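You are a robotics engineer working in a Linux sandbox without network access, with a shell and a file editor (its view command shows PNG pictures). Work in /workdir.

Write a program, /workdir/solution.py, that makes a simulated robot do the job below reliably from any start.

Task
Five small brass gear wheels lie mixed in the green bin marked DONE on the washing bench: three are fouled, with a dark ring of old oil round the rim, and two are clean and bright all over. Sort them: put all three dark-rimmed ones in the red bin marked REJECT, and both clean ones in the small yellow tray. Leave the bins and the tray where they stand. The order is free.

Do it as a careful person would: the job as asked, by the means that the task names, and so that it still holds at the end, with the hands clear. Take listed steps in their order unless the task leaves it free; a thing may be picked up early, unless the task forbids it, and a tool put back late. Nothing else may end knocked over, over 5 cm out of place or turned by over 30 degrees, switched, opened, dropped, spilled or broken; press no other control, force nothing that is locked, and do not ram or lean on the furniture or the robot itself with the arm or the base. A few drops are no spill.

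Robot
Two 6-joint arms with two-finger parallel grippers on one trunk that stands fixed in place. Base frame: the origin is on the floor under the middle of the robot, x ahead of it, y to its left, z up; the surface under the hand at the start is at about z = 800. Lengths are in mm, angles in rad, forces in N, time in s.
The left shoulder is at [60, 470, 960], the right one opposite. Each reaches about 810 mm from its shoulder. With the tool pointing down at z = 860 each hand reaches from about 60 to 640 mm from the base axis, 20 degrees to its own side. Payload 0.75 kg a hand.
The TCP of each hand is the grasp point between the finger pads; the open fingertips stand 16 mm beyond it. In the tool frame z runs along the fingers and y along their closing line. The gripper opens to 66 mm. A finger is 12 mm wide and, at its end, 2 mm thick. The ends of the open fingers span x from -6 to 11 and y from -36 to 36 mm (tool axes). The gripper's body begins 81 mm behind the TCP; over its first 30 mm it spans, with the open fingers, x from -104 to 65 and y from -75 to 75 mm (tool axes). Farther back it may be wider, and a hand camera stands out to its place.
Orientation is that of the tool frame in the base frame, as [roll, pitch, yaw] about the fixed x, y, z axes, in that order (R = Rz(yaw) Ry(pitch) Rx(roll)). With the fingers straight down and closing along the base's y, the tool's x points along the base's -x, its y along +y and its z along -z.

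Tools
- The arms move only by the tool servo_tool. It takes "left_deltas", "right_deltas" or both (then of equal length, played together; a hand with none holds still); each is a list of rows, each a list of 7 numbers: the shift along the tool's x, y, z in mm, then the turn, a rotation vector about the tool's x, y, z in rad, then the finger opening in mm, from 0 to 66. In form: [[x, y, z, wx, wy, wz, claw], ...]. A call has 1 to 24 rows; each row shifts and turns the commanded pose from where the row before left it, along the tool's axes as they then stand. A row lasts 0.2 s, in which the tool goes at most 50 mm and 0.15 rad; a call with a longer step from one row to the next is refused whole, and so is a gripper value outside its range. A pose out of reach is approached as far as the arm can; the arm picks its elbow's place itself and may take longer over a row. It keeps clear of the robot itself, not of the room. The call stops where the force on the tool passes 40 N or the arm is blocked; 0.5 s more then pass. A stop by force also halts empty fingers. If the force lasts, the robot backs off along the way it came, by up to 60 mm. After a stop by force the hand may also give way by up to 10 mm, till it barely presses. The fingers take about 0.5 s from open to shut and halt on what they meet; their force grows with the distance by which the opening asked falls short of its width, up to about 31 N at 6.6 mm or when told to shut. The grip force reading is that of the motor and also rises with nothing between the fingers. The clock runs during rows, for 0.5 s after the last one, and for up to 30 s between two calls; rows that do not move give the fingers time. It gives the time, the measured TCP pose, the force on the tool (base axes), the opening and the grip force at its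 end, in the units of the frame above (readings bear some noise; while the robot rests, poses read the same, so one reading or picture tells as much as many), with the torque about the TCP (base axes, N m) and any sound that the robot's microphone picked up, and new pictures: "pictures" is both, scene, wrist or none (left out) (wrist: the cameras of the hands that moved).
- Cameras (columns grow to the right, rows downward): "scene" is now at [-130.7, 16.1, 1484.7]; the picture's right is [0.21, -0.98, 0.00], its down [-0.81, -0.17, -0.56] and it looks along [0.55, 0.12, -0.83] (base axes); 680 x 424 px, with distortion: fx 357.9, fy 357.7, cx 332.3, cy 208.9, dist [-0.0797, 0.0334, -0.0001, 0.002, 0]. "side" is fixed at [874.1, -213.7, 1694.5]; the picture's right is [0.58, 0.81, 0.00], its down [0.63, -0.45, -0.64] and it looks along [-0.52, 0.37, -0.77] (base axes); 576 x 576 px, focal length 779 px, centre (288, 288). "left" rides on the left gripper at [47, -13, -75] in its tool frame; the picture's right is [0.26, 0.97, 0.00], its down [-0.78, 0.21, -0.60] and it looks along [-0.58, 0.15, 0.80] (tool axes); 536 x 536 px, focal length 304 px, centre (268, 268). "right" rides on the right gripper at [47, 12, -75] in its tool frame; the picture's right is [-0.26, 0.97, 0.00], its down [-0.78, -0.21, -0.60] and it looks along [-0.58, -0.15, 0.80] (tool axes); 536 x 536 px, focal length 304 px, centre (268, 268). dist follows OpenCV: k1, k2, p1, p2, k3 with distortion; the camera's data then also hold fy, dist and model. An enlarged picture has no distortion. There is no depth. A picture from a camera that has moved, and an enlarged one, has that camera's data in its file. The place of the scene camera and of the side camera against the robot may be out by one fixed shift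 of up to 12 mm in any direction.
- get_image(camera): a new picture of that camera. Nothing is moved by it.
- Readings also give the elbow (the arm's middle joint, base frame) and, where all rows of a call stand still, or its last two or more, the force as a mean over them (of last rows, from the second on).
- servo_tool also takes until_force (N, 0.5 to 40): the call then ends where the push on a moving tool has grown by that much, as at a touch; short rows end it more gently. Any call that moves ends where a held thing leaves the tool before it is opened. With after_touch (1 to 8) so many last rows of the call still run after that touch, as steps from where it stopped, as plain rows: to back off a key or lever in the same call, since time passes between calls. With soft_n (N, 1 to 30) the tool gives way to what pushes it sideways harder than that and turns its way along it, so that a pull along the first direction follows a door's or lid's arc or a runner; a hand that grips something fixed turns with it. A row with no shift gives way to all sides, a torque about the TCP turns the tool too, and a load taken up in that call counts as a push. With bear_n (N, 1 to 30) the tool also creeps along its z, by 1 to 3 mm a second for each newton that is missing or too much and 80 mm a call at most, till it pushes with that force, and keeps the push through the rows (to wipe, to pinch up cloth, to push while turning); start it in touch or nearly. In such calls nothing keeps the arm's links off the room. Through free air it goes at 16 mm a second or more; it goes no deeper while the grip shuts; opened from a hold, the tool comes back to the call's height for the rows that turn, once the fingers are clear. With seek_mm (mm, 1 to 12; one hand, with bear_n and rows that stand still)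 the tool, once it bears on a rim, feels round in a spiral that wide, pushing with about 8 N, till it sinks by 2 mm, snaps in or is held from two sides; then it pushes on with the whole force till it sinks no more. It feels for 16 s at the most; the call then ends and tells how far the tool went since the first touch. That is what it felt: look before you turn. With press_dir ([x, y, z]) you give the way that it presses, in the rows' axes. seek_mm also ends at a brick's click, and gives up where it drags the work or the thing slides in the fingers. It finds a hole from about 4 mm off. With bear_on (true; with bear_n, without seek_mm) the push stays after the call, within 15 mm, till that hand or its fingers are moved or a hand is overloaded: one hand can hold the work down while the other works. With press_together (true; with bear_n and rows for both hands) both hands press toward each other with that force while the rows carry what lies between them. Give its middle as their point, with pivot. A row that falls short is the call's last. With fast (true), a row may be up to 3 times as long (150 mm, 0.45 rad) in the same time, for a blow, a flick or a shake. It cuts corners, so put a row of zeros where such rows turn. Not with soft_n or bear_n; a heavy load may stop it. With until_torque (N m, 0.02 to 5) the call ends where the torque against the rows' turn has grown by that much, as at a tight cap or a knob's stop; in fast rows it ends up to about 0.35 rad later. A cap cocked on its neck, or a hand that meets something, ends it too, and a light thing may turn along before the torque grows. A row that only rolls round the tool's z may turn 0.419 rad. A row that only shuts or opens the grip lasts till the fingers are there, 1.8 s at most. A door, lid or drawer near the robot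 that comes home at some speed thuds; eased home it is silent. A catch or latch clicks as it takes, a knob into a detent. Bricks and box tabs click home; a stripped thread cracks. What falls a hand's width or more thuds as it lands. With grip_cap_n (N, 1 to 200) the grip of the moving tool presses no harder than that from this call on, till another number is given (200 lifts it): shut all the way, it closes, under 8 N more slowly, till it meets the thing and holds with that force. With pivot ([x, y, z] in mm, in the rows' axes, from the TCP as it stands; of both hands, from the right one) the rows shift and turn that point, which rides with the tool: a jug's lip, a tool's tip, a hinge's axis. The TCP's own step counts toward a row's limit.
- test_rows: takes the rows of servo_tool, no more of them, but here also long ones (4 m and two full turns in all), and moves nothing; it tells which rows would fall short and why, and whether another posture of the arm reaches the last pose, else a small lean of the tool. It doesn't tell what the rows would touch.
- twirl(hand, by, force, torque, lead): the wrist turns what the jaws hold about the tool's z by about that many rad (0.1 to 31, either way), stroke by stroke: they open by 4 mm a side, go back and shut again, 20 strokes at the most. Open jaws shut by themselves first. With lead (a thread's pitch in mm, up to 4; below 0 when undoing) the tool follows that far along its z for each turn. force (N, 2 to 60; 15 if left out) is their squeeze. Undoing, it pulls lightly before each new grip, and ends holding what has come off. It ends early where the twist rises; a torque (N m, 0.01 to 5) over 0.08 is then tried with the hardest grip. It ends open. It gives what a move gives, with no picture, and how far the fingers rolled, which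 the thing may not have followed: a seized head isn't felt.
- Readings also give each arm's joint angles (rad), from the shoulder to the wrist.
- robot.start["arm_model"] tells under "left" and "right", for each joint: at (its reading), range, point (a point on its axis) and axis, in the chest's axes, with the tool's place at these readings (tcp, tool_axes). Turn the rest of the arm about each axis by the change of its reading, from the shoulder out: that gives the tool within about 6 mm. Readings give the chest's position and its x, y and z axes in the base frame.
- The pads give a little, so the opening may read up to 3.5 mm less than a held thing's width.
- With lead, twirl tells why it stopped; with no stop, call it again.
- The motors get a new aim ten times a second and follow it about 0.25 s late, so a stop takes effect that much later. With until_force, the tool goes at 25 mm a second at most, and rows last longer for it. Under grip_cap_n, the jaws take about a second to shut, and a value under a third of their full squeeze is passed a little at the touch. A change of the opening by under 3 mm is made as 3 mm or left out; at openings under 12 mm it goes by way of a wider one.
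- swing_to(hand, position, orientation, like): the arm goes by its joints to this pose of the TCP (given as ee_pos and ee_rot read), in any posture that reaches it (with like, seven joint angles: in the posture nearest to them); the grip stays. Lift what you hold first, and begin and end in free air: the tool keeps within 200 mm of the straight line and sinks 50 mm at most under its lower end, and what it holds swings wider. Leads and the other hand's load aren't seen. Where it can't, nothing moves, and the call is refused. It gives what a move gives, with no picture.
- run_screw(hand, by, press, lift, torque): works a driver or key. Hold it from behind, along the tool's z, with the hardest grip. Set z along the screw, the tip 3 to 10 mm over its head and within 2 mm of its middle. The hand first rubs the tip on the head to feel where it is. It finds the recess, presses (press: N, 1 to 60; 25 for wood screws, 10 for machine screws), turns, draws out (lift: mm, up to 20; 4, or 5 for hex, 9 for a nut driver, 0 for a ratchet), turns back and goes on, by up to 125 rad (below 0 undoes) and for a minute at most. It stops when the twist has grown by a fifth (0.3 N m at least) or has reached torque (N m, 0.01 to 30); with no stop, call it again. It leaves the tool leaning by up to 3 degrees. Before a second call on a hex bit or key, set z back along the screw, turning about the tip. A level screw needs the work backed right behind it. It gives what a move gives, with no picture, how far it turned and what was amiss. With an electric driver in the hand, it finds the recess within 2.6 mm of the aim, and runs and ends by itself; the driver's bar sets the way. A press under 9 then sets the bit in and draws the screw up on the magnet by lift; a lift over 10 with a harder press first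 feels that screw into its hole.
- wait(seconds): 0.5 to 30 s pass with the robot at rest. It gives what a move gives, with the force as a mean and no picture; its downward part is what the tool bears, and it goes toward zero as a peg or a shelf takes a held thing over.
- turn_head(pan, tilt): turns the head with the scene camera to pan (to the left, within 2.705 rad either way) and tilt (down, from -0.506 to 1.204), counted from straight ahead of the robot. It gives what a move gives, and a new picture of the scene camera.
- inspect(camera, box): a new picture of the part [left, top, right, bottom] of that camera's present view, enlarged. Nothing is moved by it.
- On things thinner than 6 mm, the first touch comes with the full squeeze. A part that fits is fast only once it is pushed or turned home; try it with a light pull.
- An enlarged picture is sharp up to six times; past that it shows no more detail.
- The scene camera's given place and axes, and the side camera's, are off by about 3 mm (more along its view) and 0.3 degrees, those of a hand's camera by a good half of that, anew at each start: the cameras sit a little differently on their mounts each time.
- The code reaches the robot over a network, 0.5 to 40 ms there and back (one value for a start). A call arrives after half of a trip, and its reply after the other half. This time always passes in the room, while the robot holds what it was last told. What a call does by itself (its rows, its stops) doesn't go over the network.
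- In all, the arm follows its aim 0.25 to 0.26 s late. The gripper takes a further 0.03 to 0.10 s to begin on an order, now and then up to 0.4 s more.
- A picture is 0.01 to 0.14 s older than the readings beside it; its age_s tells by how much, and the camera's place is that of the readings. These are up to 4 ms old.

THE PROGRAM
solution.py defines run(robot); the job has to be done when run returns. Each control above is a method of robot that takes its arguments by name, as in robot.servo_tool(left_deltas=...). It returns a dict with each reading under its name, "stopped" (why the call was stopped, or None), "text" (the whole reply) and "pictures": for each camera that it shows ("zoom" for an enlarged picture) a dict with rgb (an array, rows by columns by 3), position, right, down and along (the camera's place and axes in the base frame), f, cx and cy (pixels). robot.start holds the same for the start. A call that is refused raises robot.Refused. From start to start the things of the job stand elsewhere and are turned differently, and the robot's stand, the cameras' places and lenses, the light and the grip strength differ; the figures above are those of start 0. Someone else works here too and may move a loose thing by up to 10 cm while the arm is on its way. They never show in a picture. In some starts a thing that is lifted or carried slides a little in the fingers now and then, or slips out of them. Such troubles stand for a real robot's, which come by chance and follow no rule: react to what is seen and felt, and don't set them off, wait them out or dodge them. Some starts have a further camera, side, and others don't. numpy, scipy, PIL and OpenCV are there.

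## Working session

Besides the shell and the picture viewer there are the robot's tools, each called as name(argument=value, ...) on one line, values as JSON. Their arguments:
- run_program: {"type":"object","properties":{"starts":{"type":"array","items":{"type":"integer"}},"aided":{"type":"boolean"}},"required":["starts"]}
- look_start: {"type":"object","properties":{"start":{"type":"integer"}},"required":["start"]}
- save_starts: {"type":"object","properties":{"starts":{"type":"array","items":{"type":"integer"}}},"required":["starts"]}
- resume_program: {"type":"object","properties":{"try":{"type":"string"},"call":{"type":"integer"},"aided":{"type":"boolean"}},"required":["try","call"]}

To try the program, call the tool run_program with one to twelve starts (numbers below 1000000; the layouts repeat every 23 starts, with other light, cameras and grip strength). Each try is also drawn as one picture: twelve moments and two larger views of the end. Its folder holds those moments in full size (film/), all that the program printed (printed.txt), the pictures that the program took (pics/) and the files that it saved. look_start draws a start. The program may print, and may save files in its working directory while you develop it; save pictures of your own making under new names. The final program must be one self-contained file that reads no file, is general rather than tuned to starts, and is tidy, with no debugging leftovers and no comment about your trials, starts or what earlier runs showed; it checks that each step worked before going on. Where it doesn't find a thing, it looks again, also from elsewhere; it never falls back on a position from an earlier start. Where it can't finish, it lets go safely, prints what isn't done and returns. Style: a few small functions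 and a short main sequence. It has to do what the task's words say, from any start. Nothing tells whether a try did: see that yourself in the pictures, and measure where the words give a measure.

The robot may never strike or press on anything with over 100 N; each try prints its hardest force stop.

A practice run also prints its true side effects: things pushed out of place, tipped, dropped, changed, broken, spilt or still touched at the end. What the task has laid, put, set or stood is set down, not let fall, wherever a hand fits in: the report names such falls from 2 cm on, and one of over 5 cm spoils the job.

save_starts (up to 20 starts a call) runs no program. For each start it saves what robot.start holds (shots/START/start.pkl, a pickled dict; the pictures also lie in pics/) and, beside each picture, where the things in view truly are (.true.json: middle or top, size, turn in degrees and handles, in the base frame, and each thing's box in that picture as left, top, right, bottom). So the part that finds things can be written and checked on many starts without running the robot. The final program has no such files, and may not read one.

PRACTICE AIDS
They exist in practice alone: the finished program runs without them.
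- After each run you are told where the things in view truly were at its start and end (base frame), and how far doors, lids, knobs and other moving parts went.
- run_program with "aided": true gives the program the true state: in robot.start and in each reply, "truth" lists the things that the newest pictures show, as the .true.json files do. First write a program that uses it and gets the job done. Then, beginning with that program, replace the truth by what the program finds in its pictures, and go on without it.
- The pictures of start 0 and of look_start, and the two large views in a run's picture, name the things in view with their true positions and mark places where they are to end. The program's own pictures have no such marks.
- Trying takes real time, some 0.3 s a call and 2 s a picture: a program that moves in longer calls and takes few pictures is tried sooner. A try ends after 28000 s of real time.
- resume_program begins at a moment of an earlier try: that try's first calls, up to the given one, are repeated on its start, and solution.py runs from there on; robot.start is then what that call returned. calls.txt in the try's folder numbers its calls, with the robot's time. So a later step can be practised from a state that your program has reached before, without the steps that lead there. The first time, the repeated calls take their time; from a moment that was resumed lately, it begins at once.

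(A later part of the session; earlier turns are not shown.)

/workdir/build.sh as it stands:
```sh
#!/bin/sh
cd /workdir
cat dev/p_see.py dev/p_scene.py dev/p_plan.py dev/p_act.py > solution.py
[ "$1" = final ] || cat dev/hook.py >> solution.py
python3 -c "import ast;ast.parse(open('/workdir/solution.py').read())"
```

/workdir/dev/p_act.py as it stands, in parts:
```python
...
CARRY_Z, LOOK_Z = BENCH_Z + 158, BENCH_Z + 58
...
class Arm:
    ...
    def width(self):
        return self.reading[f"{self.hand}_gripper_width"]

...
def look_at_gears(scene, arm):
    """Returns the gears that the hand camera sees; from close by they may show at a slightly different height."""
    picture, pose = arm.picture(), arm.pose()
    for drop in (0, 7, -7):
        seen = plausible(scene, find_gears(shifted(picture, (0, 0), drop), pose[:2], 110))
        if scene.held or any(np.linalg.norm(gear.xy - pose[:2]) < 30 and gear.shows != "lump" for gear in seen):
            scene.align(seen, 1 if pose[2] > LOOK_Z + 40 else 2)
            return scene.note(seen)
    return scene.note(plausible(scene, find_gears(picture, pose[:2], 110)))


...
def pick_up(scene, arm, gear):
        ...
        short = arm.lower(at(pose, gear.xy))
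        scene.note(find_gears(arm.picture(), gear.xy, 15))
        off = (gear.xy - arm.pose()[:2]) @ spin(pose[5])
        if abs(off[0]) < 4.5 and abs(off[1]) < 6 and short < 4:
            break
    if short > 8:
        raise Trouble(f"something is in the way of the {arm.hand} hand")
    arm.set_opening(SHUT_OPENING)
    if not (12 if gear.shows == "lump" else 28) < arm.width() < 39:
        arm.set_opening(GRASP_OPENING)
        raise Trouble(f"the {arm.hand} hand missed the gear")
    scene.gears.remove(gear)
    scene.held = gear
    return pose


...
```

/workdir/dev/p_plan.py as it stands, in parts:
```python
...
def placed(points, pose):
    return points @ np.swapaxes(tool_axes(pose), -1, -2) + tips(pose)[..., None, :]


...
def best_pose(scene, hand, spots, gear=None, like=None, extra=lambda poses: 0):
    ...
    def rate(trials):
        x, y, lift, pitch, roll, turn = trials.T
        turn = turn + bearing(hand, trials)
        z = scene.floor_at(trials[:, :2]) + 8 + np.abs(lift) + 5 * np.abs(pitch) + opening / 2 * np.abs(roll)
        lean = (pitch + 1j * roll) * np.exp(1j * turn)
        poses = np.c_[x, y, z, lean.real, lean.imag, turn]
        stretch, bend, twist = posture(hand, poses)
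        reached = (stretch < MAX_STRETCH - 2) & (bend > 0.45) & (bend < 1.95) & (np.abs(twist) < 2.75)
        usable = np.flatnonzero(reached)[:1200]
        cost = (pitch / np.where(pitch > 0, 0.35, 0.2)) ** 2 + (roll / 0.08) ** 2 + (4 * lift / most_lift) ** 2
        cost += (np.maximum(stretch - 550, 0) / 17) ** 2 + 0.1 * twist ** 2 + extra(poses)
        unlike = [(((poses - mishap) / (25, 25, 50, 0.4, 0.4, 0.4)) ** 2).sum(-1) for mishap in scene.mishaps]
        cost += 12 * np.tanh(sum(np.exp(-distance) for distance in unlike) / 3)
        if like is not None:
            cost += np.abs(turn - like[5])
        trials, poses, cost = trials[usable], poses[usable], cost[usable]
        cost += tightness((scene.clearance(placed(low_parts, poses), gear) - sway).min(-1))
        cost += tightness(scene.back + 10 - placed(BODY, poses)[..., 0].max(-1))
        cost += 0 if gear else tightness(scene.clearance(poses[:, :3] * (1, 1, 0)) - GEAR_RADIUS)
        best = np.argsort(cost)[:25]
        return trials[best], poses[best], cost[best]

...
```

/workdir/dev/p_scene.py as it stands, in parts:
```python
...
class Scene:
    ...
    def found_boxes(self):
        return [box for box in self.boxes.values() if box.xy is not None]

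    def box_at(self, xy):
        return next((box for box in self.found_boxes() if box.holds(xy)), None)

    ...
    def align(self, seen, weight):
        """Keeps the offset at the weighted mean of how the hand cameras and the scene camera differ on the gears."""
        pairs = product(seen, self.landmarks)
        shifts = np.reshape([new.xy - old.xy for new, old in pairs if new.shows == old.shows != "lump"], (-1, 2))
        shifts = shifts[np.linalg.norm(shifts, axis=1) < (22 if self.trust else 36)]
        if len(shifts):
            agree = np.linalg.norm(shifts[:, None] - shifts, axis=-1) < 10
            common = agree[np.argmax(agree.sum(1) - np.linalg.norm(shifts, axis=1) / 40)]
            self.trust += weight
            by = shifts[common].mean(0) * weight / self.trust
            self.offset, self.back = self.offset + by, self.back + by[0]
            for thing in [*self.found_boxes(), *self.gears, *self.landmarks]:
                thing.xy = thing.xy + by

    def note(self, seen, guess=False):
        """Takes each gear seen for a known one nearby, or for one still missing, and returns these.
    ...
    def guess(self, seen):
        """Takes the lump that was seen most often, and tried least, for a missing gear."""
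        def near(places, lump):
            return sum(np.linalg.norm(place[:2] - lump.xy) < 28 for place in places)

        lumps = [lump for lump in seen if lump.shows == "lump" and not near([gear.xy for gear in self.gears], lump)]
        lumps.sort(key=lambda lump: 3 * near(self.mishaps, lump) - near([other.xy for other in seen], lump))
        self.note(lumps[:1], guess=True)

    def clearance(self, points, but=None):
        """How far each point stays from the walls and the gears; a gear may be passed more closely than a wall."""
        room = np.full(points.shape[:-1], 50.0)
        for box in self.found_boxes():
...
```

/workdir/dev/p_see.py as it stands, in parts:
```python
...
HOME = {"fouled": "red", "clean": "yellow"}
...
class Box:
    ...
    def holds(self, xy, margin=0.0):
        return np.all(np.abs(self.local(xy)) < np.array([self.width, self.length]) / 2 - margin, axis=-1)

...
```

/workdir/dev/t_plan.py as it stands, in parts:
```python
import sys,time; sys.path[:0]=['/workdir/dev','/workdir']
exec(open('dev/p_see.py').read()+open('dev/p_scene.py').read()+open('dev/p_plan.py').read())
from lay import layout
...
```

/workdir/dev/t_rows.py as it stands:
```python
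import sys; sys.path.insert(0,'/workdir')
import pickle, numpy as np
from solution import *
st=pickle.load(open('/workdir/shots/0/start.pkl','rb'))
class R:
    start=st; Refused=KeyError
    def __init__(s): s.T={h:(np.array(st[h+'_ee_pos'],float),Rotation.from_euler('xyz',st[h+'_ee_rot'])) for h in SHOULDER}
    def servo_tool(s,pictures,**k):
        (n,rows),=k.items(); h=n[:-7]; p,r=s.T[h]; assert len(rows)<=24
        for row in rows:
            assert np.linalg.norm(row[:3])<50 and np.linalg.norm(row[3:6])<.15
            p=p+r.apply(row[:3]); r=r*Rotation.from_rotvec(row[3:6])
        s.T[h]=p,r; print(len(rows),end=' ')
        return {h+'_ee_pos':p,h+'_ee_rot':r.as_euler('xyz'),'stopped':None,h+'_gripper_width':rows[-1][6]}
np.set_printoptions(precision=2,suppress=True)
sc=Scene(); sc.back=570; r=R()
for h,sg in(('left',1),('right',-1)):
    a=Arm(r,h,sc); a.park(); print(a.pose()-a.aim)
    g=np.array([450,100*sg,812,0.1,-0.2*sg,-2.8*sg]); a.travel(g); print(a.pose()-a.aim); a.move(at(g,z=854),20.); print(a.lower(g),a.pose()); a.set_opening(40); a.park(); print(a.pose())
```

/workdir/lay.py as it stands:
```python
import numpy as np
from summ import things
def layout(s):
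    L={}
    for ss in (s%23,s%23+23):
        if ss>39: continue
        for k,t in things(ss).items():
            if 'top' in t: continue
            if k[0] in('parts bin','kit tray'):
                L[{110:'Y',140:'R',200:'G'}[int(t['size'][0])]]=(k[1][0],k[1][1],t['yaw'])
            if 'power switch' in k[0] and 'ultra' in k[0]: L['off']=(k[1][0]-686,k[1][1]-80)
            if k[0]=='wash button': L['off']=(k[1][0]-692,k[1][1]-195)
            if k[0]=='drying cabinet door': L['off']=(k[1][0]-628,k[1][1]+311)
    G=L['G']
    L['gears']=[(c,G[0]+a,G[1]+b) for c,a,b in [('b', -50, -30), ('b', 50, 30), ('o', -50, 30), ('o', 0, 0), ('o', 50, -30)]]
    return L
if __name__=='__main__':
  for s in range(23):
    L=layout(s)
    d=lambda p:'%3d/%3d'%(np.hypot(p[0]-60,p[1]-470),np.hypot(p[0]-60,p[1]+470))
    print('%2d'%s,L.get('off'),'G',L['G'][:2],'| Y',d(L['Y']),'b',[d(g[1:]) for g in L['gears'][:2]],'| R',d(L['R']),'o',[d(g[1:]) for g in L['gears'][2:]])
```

```bash
cd /workdir && python3 - <<'EOF'
import re
def sub(path, old, new):
    s=open(path).read(); assert s.count(old)==1,(path,old,s.count(old)); open(path,'w').write(s.replace(old,new))
sub('dev/p_plan.py','''        usable = np.flatnonzero(reached)[:1200]
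''','''        pads = placed(np.outer((-1, 1), (0, opening / 2, 0)), poses)[..., :2]
        astride = np.any([box.holds(pads).sum(-1) == 1 for box in scene.found_boxes()], axis=0)
        usable = np.flatnonzero(reached & ~astride)[:1200]
''')
sub('dev/p_scene.py','''        """Keeps the offset at the weighted mean of how the hand cameras and the scene camera differ on the gears."""
''','''        """Keeps the offset at the weighted mean of how the hand cameras and the scene camera differ on the gears.

        Returns how far this look lies off that mean.
        """
''')
sub('dev/p_scene.py','''        if len(shifts):
            agree = np.linalg.norm(shifts[:, None] - shifts, axis=-1) < 10
            common = agree[np.argmax(agree.sum(1) - np.linalg.norm(shifts, axis=1) / 40)]
            self.trust += weight
            by = shifts[common].mean(0) * weight / self.trust
            self.offset, self.back = self.offset + by, self.back + by[0]
            for thing in [*self.found_boxes(), *self.gears, *self.landmarks]:
                thing.xy = thing.xy + by
''','''        if not len(shifts):
            return np.zeros(2)
        agree = np.linalg.norm(shifts[:, None] - shifts, axis=-1) < 10
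        shift = shifts[agree[np.argmax(agree.sum(1) - np.linalg.norm(shifts, axis=1) / 40)]].mean(0)
        self.trust += weight
        by = shift * weight / self.trust
        self.offset, self.back = self.offset + by, self.back + by[0]
        for thing in [*self.found_boxes(), *self.gears, *self.landmarks]:
            thing.xy = thing.xy + by
        return shift - by
''')
sub('dev/p_scene.py','''        """Takes the lump that was seen most often, and tried least, for a missing gear."""
        def near(places, lump):
            return sum(np.linalg.norm(place[:2] - lump.xy) < 28 for place in places)

        lumps = [lump for lump in seen if lump.shows == "lump" and not near([gear.xy for gear in self.gears], lump)]
        lumps.sort(key=lambda lump: 3 * near(self.mishaps, lump) - near([other.xy for other in seen], lump))
        self.note(lumps[:1], guess=True)
''','''        """Takes the lump that was seen most often, and tried least, for a missing gear."""
        def near(places, lump):
            return sum(np.linalg.norm(place[:2] - lump.xy) < 32 for place in places)

        def doubt(lump):
            at_home = self.box_at(lump.xy) is self.boxes[HOME[lump.kind]]
            return 1.5 * near(self.mishaps, lump) + 2 * at_home - near([other.xy for other in seen], lump)

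        lumps = [lump for lump in seen if lump.shows == "lump" and not near([gear.xy for gear in self.gears], lump)]
        self.note(sorted(lumps, key=doubt)[:1], guess=True)
''')
sub('dev/p_act.py','''    """Returns the gears that the hand camera sees; from close by they may show at a slightly different height."""
    picture, pose = arm.picture(), arm.pose()
''','''    """Returns the gears that the hand camera sees; from close by they may show at a slightly different height.

    From high up, the hand's unknown tilt shifts them all, and that shift is taken off.
    """
    picture, pose = arm.picture(), arm.pose()
    high = pose[2] > LOOK_Z + 40
''')
sub('dev/p_act.py','''            scene.align(seen, 1 if pose[2] > LOOK_Z + 40 else 2)
''','''            error = scene.align(seen, 1 if high else 2)
            for gear in seen:
                gear.xy = gear.xy - error * high
''')
sub('dev/p_act.py','''< arm.width() < 39:''','''< arm.width() < 37.2:''')
EOF
cat dev/t_plan.py; ./build.sh; python3 dev/t_rows.py 2>&1 | tail -5
```

```text
import sys,time; sys.path[:0]=['/workdir/dev','/workdir']
exec(open('dev/p_see.py').read()+open('dev/p_scene.py').read()+open('dev/p_plan.py').read())
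from lay import layout
np.set_printoptions(precision=0,suppress=True)
def mk(s):
    L=layout(s); sc=Scene()
    for k,b in zip('GRY',sc.boxes.values()): sc.put_box(b,np.array([*L[k][:2],np.radians(L[k][2])]))
    sc.gears=[Gear('fouled' if k=='o' else 'clean',np.array([x,y])) for k,x,y in L['gears']]
    return sc,L
def desc(sc,L,hand,p,op,gear):
    P=placed(np.vstack([fingers(op),BODY]),p); c=sc.clearance(P,gear).min()
    lean=np.degrees(spin(-p[5])@p[3:5])
    return 'z%2.0f p%3.0f r%2.0f y%4.0f c%2.0f b%3.0f'%(p[2]-800,*lean,np.degrees(p[5]),c,sc.back-placed(BODY,p)[:,0].max())
if __name__=='__main__':
  for s in map(int,sys.argv[2:]):
    sc,L=mk(s); out=[]; t=time.time()
    for n in range(12):
        if not sc.unsorted(): break
        hand,gear,box,spots=next_move(sc)
        c1,grasp=best_pose(sc,hand,[gear.xy],gear)
        a=desc(sc,L,hand,grasp,GRASP_OPENING,gear); sc.gears.remove(gear)
        c2,p=best_release(sc,hand,box.world(spots),grasp,None)
        b=desc(sc,L,hand,p,RELEASE_OPENING,None)
        box=sc.box_at(p[:2])
        if sys.argv[1]=='v': print(s,hand[0],gear.kind[0],gear.xy,'%.0f'%c1,a,'->',box.colour[0] if box else 'B',box.local(p[:2]) if box else p[:2],'%.0f'%c2,b)
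        out.append('%s%s%s %.0f+%.0f'%(hand[0],gear.kind[0],box.colour[0].upper() if box else 'B',c1,c2))
        sc.gears.append(Gear(gear.kind,p[:2]))
    print(s,' | '.join(out),'%.0fs'%(time.time()-t))
3 9 24 1 [ 230.  600. 1050.   -0.    0.    0.]
17 [ 0. -0.  0.  0.  0.  0.]
24 1 [ 0. -0.  0.  0. -0.  0.]
7 5 1 0.0 [ 450.  -100.   812.     0.1    0.2    2.8]
3 9 24 1 [ 230. -600. 1050.   -0.   -0.   -0.]
```

```bash
cd /workdir && cat dev/ev.py; python3 dev/ev.py $(ls runs | grep -E '^0(0[5-9]|1)') 2>&1 | cut -c1-200 | head -60
```

```text
# bin movements, with what was believed at the time
import sys
exec(open('/workdir/dev/lg.py').read().split("if __name__")[0])
for run in sys.argv[1:]:
    L=load(run); last={}
    for i,e in enumerate(L):
        for t in e['r'].get('truth',[]):
            if t['name'] in('parts bin','kit tray') and 'centre' in t:
                k={200:'green',140:'red',110:'yellow'}.get(int(round(t['size'][0],-1)),'?'); v=np.array([*t['centre'],t.get('yaw',0),t.get('tilt',0)])
                if k in last and np.abs(v-last[k]).max()>2.5:
                    b=e['state']['boxes'].get(k)
                    print(run[4:],k,(v-last[k]).round(),'believed off',None if b is None else (np.array(b[:2])-last[k][:2]).round(),'%.0f'%((np.degrees(b[2])-last[k][3]+45)%90-45) if b else '','|',line(i,e).replace('try_move/','').replace('carry/','')[:120])
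                    last[k]=v
                last.setdefault(k,v)
Traceback (most recent call last):
  File "/workdir/dev/ev.py", line 5, in <module>
    L=load(run); last={}
  File "<string>", line 7, in load
IndexError: list index out of range
```

```bash
cd /workdir && for r in $(ls runs/*/log.pkl | cut -d/ -f2 | grep -E '^0(0[5-9]|1)'); do python3 dev/ev.py $r 2>/dev/null | head -3 | cut -c1-170; done; cat dev/slips.py | head -30
```

```text
start11 red [ 1.  7. 12.  1.  7.] believed off [ 2. 44.] -1 | 50 l put_down/settle n1 aim[438. 497. 858.] [ 0.  0. 82.] s393 err[ 4. -9.  6.] F[ 4. -3.  6.] 8 w34.3
start11 red [ 0. 13.  2. -1.  1.] believed off [ 1. 37.] -2 | 51 l put_down/settle n5 aim[438. 500. 806.] [ 0.  0. 82.] s383 err[ 6. -8. 16.] F[-2. -5. 30.] 30 w34.3
start11 red [1. 3. 4. 0. 3.] believed off [ 1. 24.] -1 | 53 l sort_known_gears/put_down/set_opening n3 aim[437. 499. 796.] [ 0.  0. 82.] s380 err[10. -7. 20.] F[-9. -6. 3
start15 red [-3.  2.  0. -1.  0.] believed off [-5.  4.] -2 | 114 r sort_known_gears/put_down/set_opening n3 aim[367. 140. 820.] [ 4. 29. 98.] s588 err[ 6. -4.  2.] F[4. 
start18 red [8. 0. 1. 0. 1.] believed off [29.  2.] 8 | 136 l put_down/settle n4 aim[492. 161. 814.] [12.  2.  9.] s503 err[-3. -4. 10.] F[-12.   8.   9.] 17 w34.6
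start18 red [ 3. -2. -1.  1. -1.] believed off [21.  2.] 8 | 139 l put_down/rise n9 aim[493. 162. 958.] [12.  2.  9.] s520 err[-29.  -1. -20.] F[ 1.  1. -8.] 8 w42.2
start18 green [  4. -10.   0.   1.   0.] believed off [  7. -19.] 3 | 213 l pick_up/settle n4 aim[435. -95. 813.] [  5. -29. -92.] s586 err[ 8.  1. 20.] F[-5.  9.  6.] 12
start2 red [ 7. -3. 17.  0. 10.] believed off [ 63. -27.] -6 | 64 l put_down/settle n6 aim[531. 307. 795.] [ 11. -23. -55.] s440 err[26. -6. 82.] F[-2.  1.  3.] 4 w34.1 S
start2 red [ -2.  -2. -17.   2. -10.] believed off [ 56. -24.] -6 | 65 l hover/travel/rise n6 aim[576. 275. 958.] [ 18. -26. -55.] s445 err[-46.  64. -12.] F[15. -3. -5.]
start2 red [-9.  3.  0.  3.  0.] believed off [ 60. -22.] -5 | 74 l hover/travel/rise n8 aim[547. 286. 958.] [ 11. -20. -88.] s467 err[-30.  48. -14.] F[  0.  -1. -11.] 1
start10 yellow [-3.  0.  0.  2.  0.] believed off [-5. -1.] -1 | 126 r put_down/rise n10 aim[ 445. -204.  958.] [ -8.  19. 123.] s501 err[ 18. -45. -15.] F[ -2.   1. -10.
start13 green [-3. -3.  0. -1.  0.] believed off [1. 2.] -0 | 154 r sort_known_gears/pick_up/set_opening n3 aim[558. -98. 807.] [ 34. -14. -16.] s569 err[ 6.  7. 12.] F[1
start16 red [-3. -1.  0.  0.  0.] believed off [-2. 13.] -5 | 106 r put_down/rise n9 aim[341. 122. 958.] [ 7. 20. 47.] s565 err[-15. -46. -25.] F[12. 25.  1.] 27 w41.5
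start17 red [-3. -1.  0.  1.  0.] believed off [ -8. -15.] -1 | 48 r put_down/rise n9 aim[422.  32. 958.] [ 12.  10. 199.] s565 err[-25. -25. -23.] F[18. 27.  2.] 33 w41.
start17 red [-3. -5.  0.  1.  0.] believed off [  3. -25.] -5 | 90 r put_down/rise n9 aim[446. -19. 958.] [  7.   9. 104.] s565 err[-15. -22. -22.] F[21. 24.  3.] 32 w42.
start17 red [-12.  -9.   0.   3.   0.] believed off [ -6. -23.] -10 | 121 r put_down/rise n9 aim[419.  69. 958.] [ 5. 27. 81.] s531 err[-12. -68. -21.] F[16. 20. -0.] 26 
start18 green [-3.  1.  0. -1.  0.] believed off [10.  5.] 3 | 92 l sort_known_gears/pick_up n4 aim[ 425. -101.  854.] [ 36. -11. -26.] s576 err[-11.  11. -16.] F[ 15. -2
start18 green [-4.  2.  0. -1.  0.] believed off [12.  4.] 4 | 97 l sort_known_gears/pick_up n4 aim[423. -99. 854.] [ 36. -11. -26.] s573 err[-13.  11. -16.] F[ 14. -23. 
start18 green [-3.  1.  0.  0.  0.] believed off [15.  2.] 5 | 102 l park/travel/rise n9 aim[419. -97. 958.] [ 36. -11. -26.] s545 err[-93.  27. -19.] F[  8. -24.  -3.] 2
start24 yellow [-5. -2.  0. -1.  0.] believed off [-4. -0.] 1 | 93 r put_down/rise n9 aim[ 494. -348.  958.] [  4. -10. -81.] s492 err[-10.  20. -17.] F[-0. -2. -9.] 9 w4
start25 yellow [-3.  0.  0. -1.  0.] believed off [3. 3.] -1 | 124 r put_down/rise n8 aim[576. -86. 958.] [20. 15. 56.] s530 err[-48. -35. -15.] F[18. 14. -0.] 22 w41.6
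start34 red [0. 3. 5. 0. 3.] believed off [ 3. 24.] 0 | 123 l sort_known_gears/put_down/set_opening n3 aim[432. 482. 798.] [  1.   3. -96.] s371 err[ 13. -13.  16.] F[ 9.
start34 red [-1.  3. -5.  1. -3.] believed off [ 3. 21.] 0 | 124 l put_down/rise n10 aim[432. 482. 958.] [  1.   3. -96.] s421 err[ -5.  -6. -12.] F[ -1.   1. -10.] 10 w4
start38 red [-3.  1.  3.  0.  2.] believed off [-13.  -5.] -4 | 97 r put_down/lower n5 aim[370. 133. 811.] [ 8. 27. 81.] s583 err[ 7. -0. 17.] F[-0. -5. 14.] 15 w34.1
start38 red [ 1.  0. -3.  0. -2.] believed off [-10.  -6.] -4 | 98 r hover/travel/rise n9 aim[370. 133. 958.] [ 8. 27. 81.] s545 err[-20. -65. -24.] F[12. 22. -1.] 25 w34
start38 red [-1.  1.  3. -1.  3.] believed off [-7.  2.] -5 | 106 r put_down/lower n4 aim[371. 139. 814.] [ 7. 27. 87.] s590 err[ 7. -1. 15.] F[ -9. -22.  11.] 26 w34.1
start46 green [-1.  3.  0.  0.  0.] believed off [-5. -4.] 0 | 351 l pick_up/set_opening n3 aim[418. 209. 798.] [  0.  17. -90.] s483 err[ 3. -3. 16.] F[-1. -0.  7.] 7 w3
start50 red [-4. -2.  0.  1.  0.] believed off [-20.   7.] -4 | 238 r put_down/put_down/rise n9 aim[338.  48. 958.] [ 9.  7. -0.] s565 err[-20. -15. -21.] F[13. 27.  3.] 
start51 yellow [-7.  9.  0. -1.  0.] believed off [-1. -3.] -1 | 273 l put_down/put_down/rise n9 aim[439. -90. 958.] [ 14. -28. -70.] s521 err[-45.  77. -26.] F[ 12. -17.
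start58 green [-2.  5.  0. -1.  0.] believed off [ 1. -6.] -0 | 207 l pick_up/set_opening n3 aim[409. 231. 795.] [  0.  21. 107.] s469 err[ 14. -15.  32.] F[ 3. -7. 26.] 
start58 green [-1.  3.  0. -1.  0.] believed off [ 0. -8.] 0 | 225 l hover/travel/rise n9 aim[392. 236. 958.] [  2.  18. -89.] s506 err[-17. -32. -13.] F[ -1.   1. -10.] 
start58 red [-10.   5.   0.   1.   0.] believed off [-4. -5.] 0 | 260 l put_down/put_down/rise n10 aim[433. 423. 958.] [17.  9. 26.] s350 err[-70.  -9. -20.] F[ 5.  1. -7
start43 green [ 0.  8. 12.  0.  7.] believed off [-5. -0.] 0 | 257 l pick_up/lower n4 aim[532. 141. 811.] [  25.   12. -166.] s536 err[ -1. -10.  15.] F[-5.  1.  6.] 8 w5
start43 green [1. 6. 4. 0. 3.] believed off [-5. -8.] 0 | 258 l pick_up/lower n1 aim[541. 150. 802.] [  25.   12. -166.] s536 err[ -1. -14.  19.] F[ 2. -8.  9.] 12 w50.0
start43 green [  3.   6. -14.   1.  -9.] believed off [ -6. -14.] 0 | 259 l pick_up/lower n1 aim[541. 154. 798.] [  25.   12. -166.] s533 err[  1. -13.  21.] F[  9. -19. 
start44 green [ 0. -7.  0. -1.  0.] believed off [-3.  5.] 0 | 268 r pick_up/set_opening n3 aim[ 444. -154.  809.] [  5. -19. -86.] s533 err[-4.  4.  4.] F[-3. -1.  3.] 5
start46 green [ 0.  4.  0. -1.  0.] believed off [-4. -8.] -0 | 218 l pick_up/set_opening n3 aim[356.  57. 810.] [ 1.  1. -2.] s513 err[ 6. -3. -0.] F[  8. -12.   1.] 15 
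start46 green [-1.  7. 81.  2. 26.] believed off [ -4. -12.] 1 | 219 l hover/travel/rise n9 aim[356.  57. 958.] [ 1.  1. -2.] s551 err[  0.  -1. -27.] F[  2.  -1. -12.] 1
start46 green [-55. -90.  60.   6. -20.] believed off [ -3. -19.] -1 | 220 l put_down/hover/travel n7 aim[380. -48. 958.] [27. -1.  4.] s565 err[-65.   4.  -1.] F[-4. 15.
start48 yellow [-1. -3.  0. -2.  0.] believed off [4. 0.] -1 | 300 r put_down/put_down/rise n8 aim[574. -95. 958.] [22. 12. 56.] s525 err[-50. -27. -15.] F[17. 12.  0.] 2
start48 green [0. 3. 0. 0. 0.] believed off [-2. -5.] 0 | 354 l hover/travel/rise n9 aim[495. 226. 958.] [ 5. 16. 89.] s565 err[-10. -37. -13.] F[ 24. -19.   3.] 31 w33.9
start50 red [-4. -2.  0.  0.  0.] believed off [-18.   5.] -4 | 224 r put_down/put_down/rise n9 aim[336.  52. 958.] [ 6.  9. -1.] s565 err[-13. -21. -19.] F[13. 26.  3.] 
start55 green [-3.  2.  0.  0.  0.] believed off [ 1. 11.] 0 | 259 l pick_up/set_opening n3 aim[460. 210. 808.] [14. 15. 57.] s472 err[ 5. -5.  9.] F[ 6. -6.  7.] 11 w50.
start55 yellow [   0.    4.    0. -357.    0.] believed off [ 4. 13.] -1 | 309 l put_down/put_down/rise n9 aim[420.  -5. 958.] [ 10.  -7. -85.] s565 err[-22.  14. -16.] F
start57 green [-1. -4.  0. -1.  0.] believed off [ 4. 10.] -1 | 201 l pick_up/set_opening n3 aim[471. 184. 808.] [   6.   -3. -180.] s479 err[ 2. -0.  4.] F[-0.  2.  5.] 
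start57 green [ 1. -3.  0. -1.  0.] believed off [8. 6.] -2 | 268 l pick_up/set_opening n3 aim[415. 185. 802.] [   3.   -3. -176.] s442 err[ 7. -4. 20.] F[-5.  4. 21.] 22
start57 green [ -7.   5. 122.   1.   2.] believed off [7. 9.] -1 | 363 l hover/travel/rise n9 aim[395. 175. 958.] [ 0.  1. -2.] s496 err[ -4.   0. -22.] F[ -0.   1. -17.]
start58 yellow [-10. -25.   0.  15.   0.] believed off [  1. -10.] -0 | 254 l put_down/hover/travel n7 aim[381. -60. 961.] [ 15. -13. -35.] s542 err[-37.  33.   0.] F[-1.
start58 red [-3.  4.  0. -3.  0.] believed off [-2. -4.] -1 | 385 l pick_up n4 aim[411. 275. 854.] [ -3. -21. -80.] s389 err[ -2.  10. -11.] F[ -3.  -1. -10.] 11 w50.6
start58 red [-1.  3.  0. -1.  0.] believed off [ 1. -8.] 2 | 392 l pick_up/lower n1 aim[402. 281. 800.] [ -3. -21. -80.] s372 err[ 8. -7. 10.] F[12. -6. 11.] 17 w50.2
import sys
exec(open('/workdir/dev/lg.py').read().split("if __name__")[0])
for run in sorted(glob.glob('/workdir/runs/0[01][0189]*')):
    run=run.split('/')[-1]
    try: L=load(run)
    except Exception: continue
    for i,e in enumerate(L):
        s=e['r'].get('stopped') or ''
        if 'left the tool' in s:
            h='left' if 'left_deltas' in e['args'] else 'right'
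            g=lambda e:[t for t in e['r'].get('truth',[]) if 'pinion' in t['name'] and 'centre' in t]
            j=i-1
            while 'pick_up' not in L[j]['where']: j-=1
            p0=np.array(L[j]['r'][h+'_ee_pos']); p=np.array(e['r'][h+'_ee_pos'])
            near=min(g(L[min(i+2,len(L)-1)]) or g(e),key=lambda t:np.linalg.norm(np.array(t['centre'])[:2]-p[:2]))
            print(run,i+1,'/'.join(e['where'][-5:-2]),s[8:16],'dt %.1f'%(e['r']['t']-L[j]['r']['t']),'from grasp',(p-p0).round(),'lands',near['centre'],near.get('tilt'))
```

```bash
cd /workdir && python3 dev/t_plan.py s 0 7 18 22 && ./build.sh && cat dev/drop.py >> solution.py
```

```text
0 lfR 1+0 | lfR 0+1 | lfR 1+2 | lcB 0+6 | rcY 0+2 | lcB 1+3 | rcY 0+8 33s
7 rcY 1+2 | rcY 1+8 | rfR 0+11 | rfR 0+14 | rfR 1+18 20s
18 rcY 1+2 | rcY 2+8 | lfR 29+3 | rfG 1+2 | lfR 20+2 | rfG 4+2 | lfR 20+2 42s
22 lfR 0+0 | lfR 0+1 | lfR 1+2 | lcB 0+4 | rcY 0+29 | lcB 1+2 | rcY 0+69 46s
```

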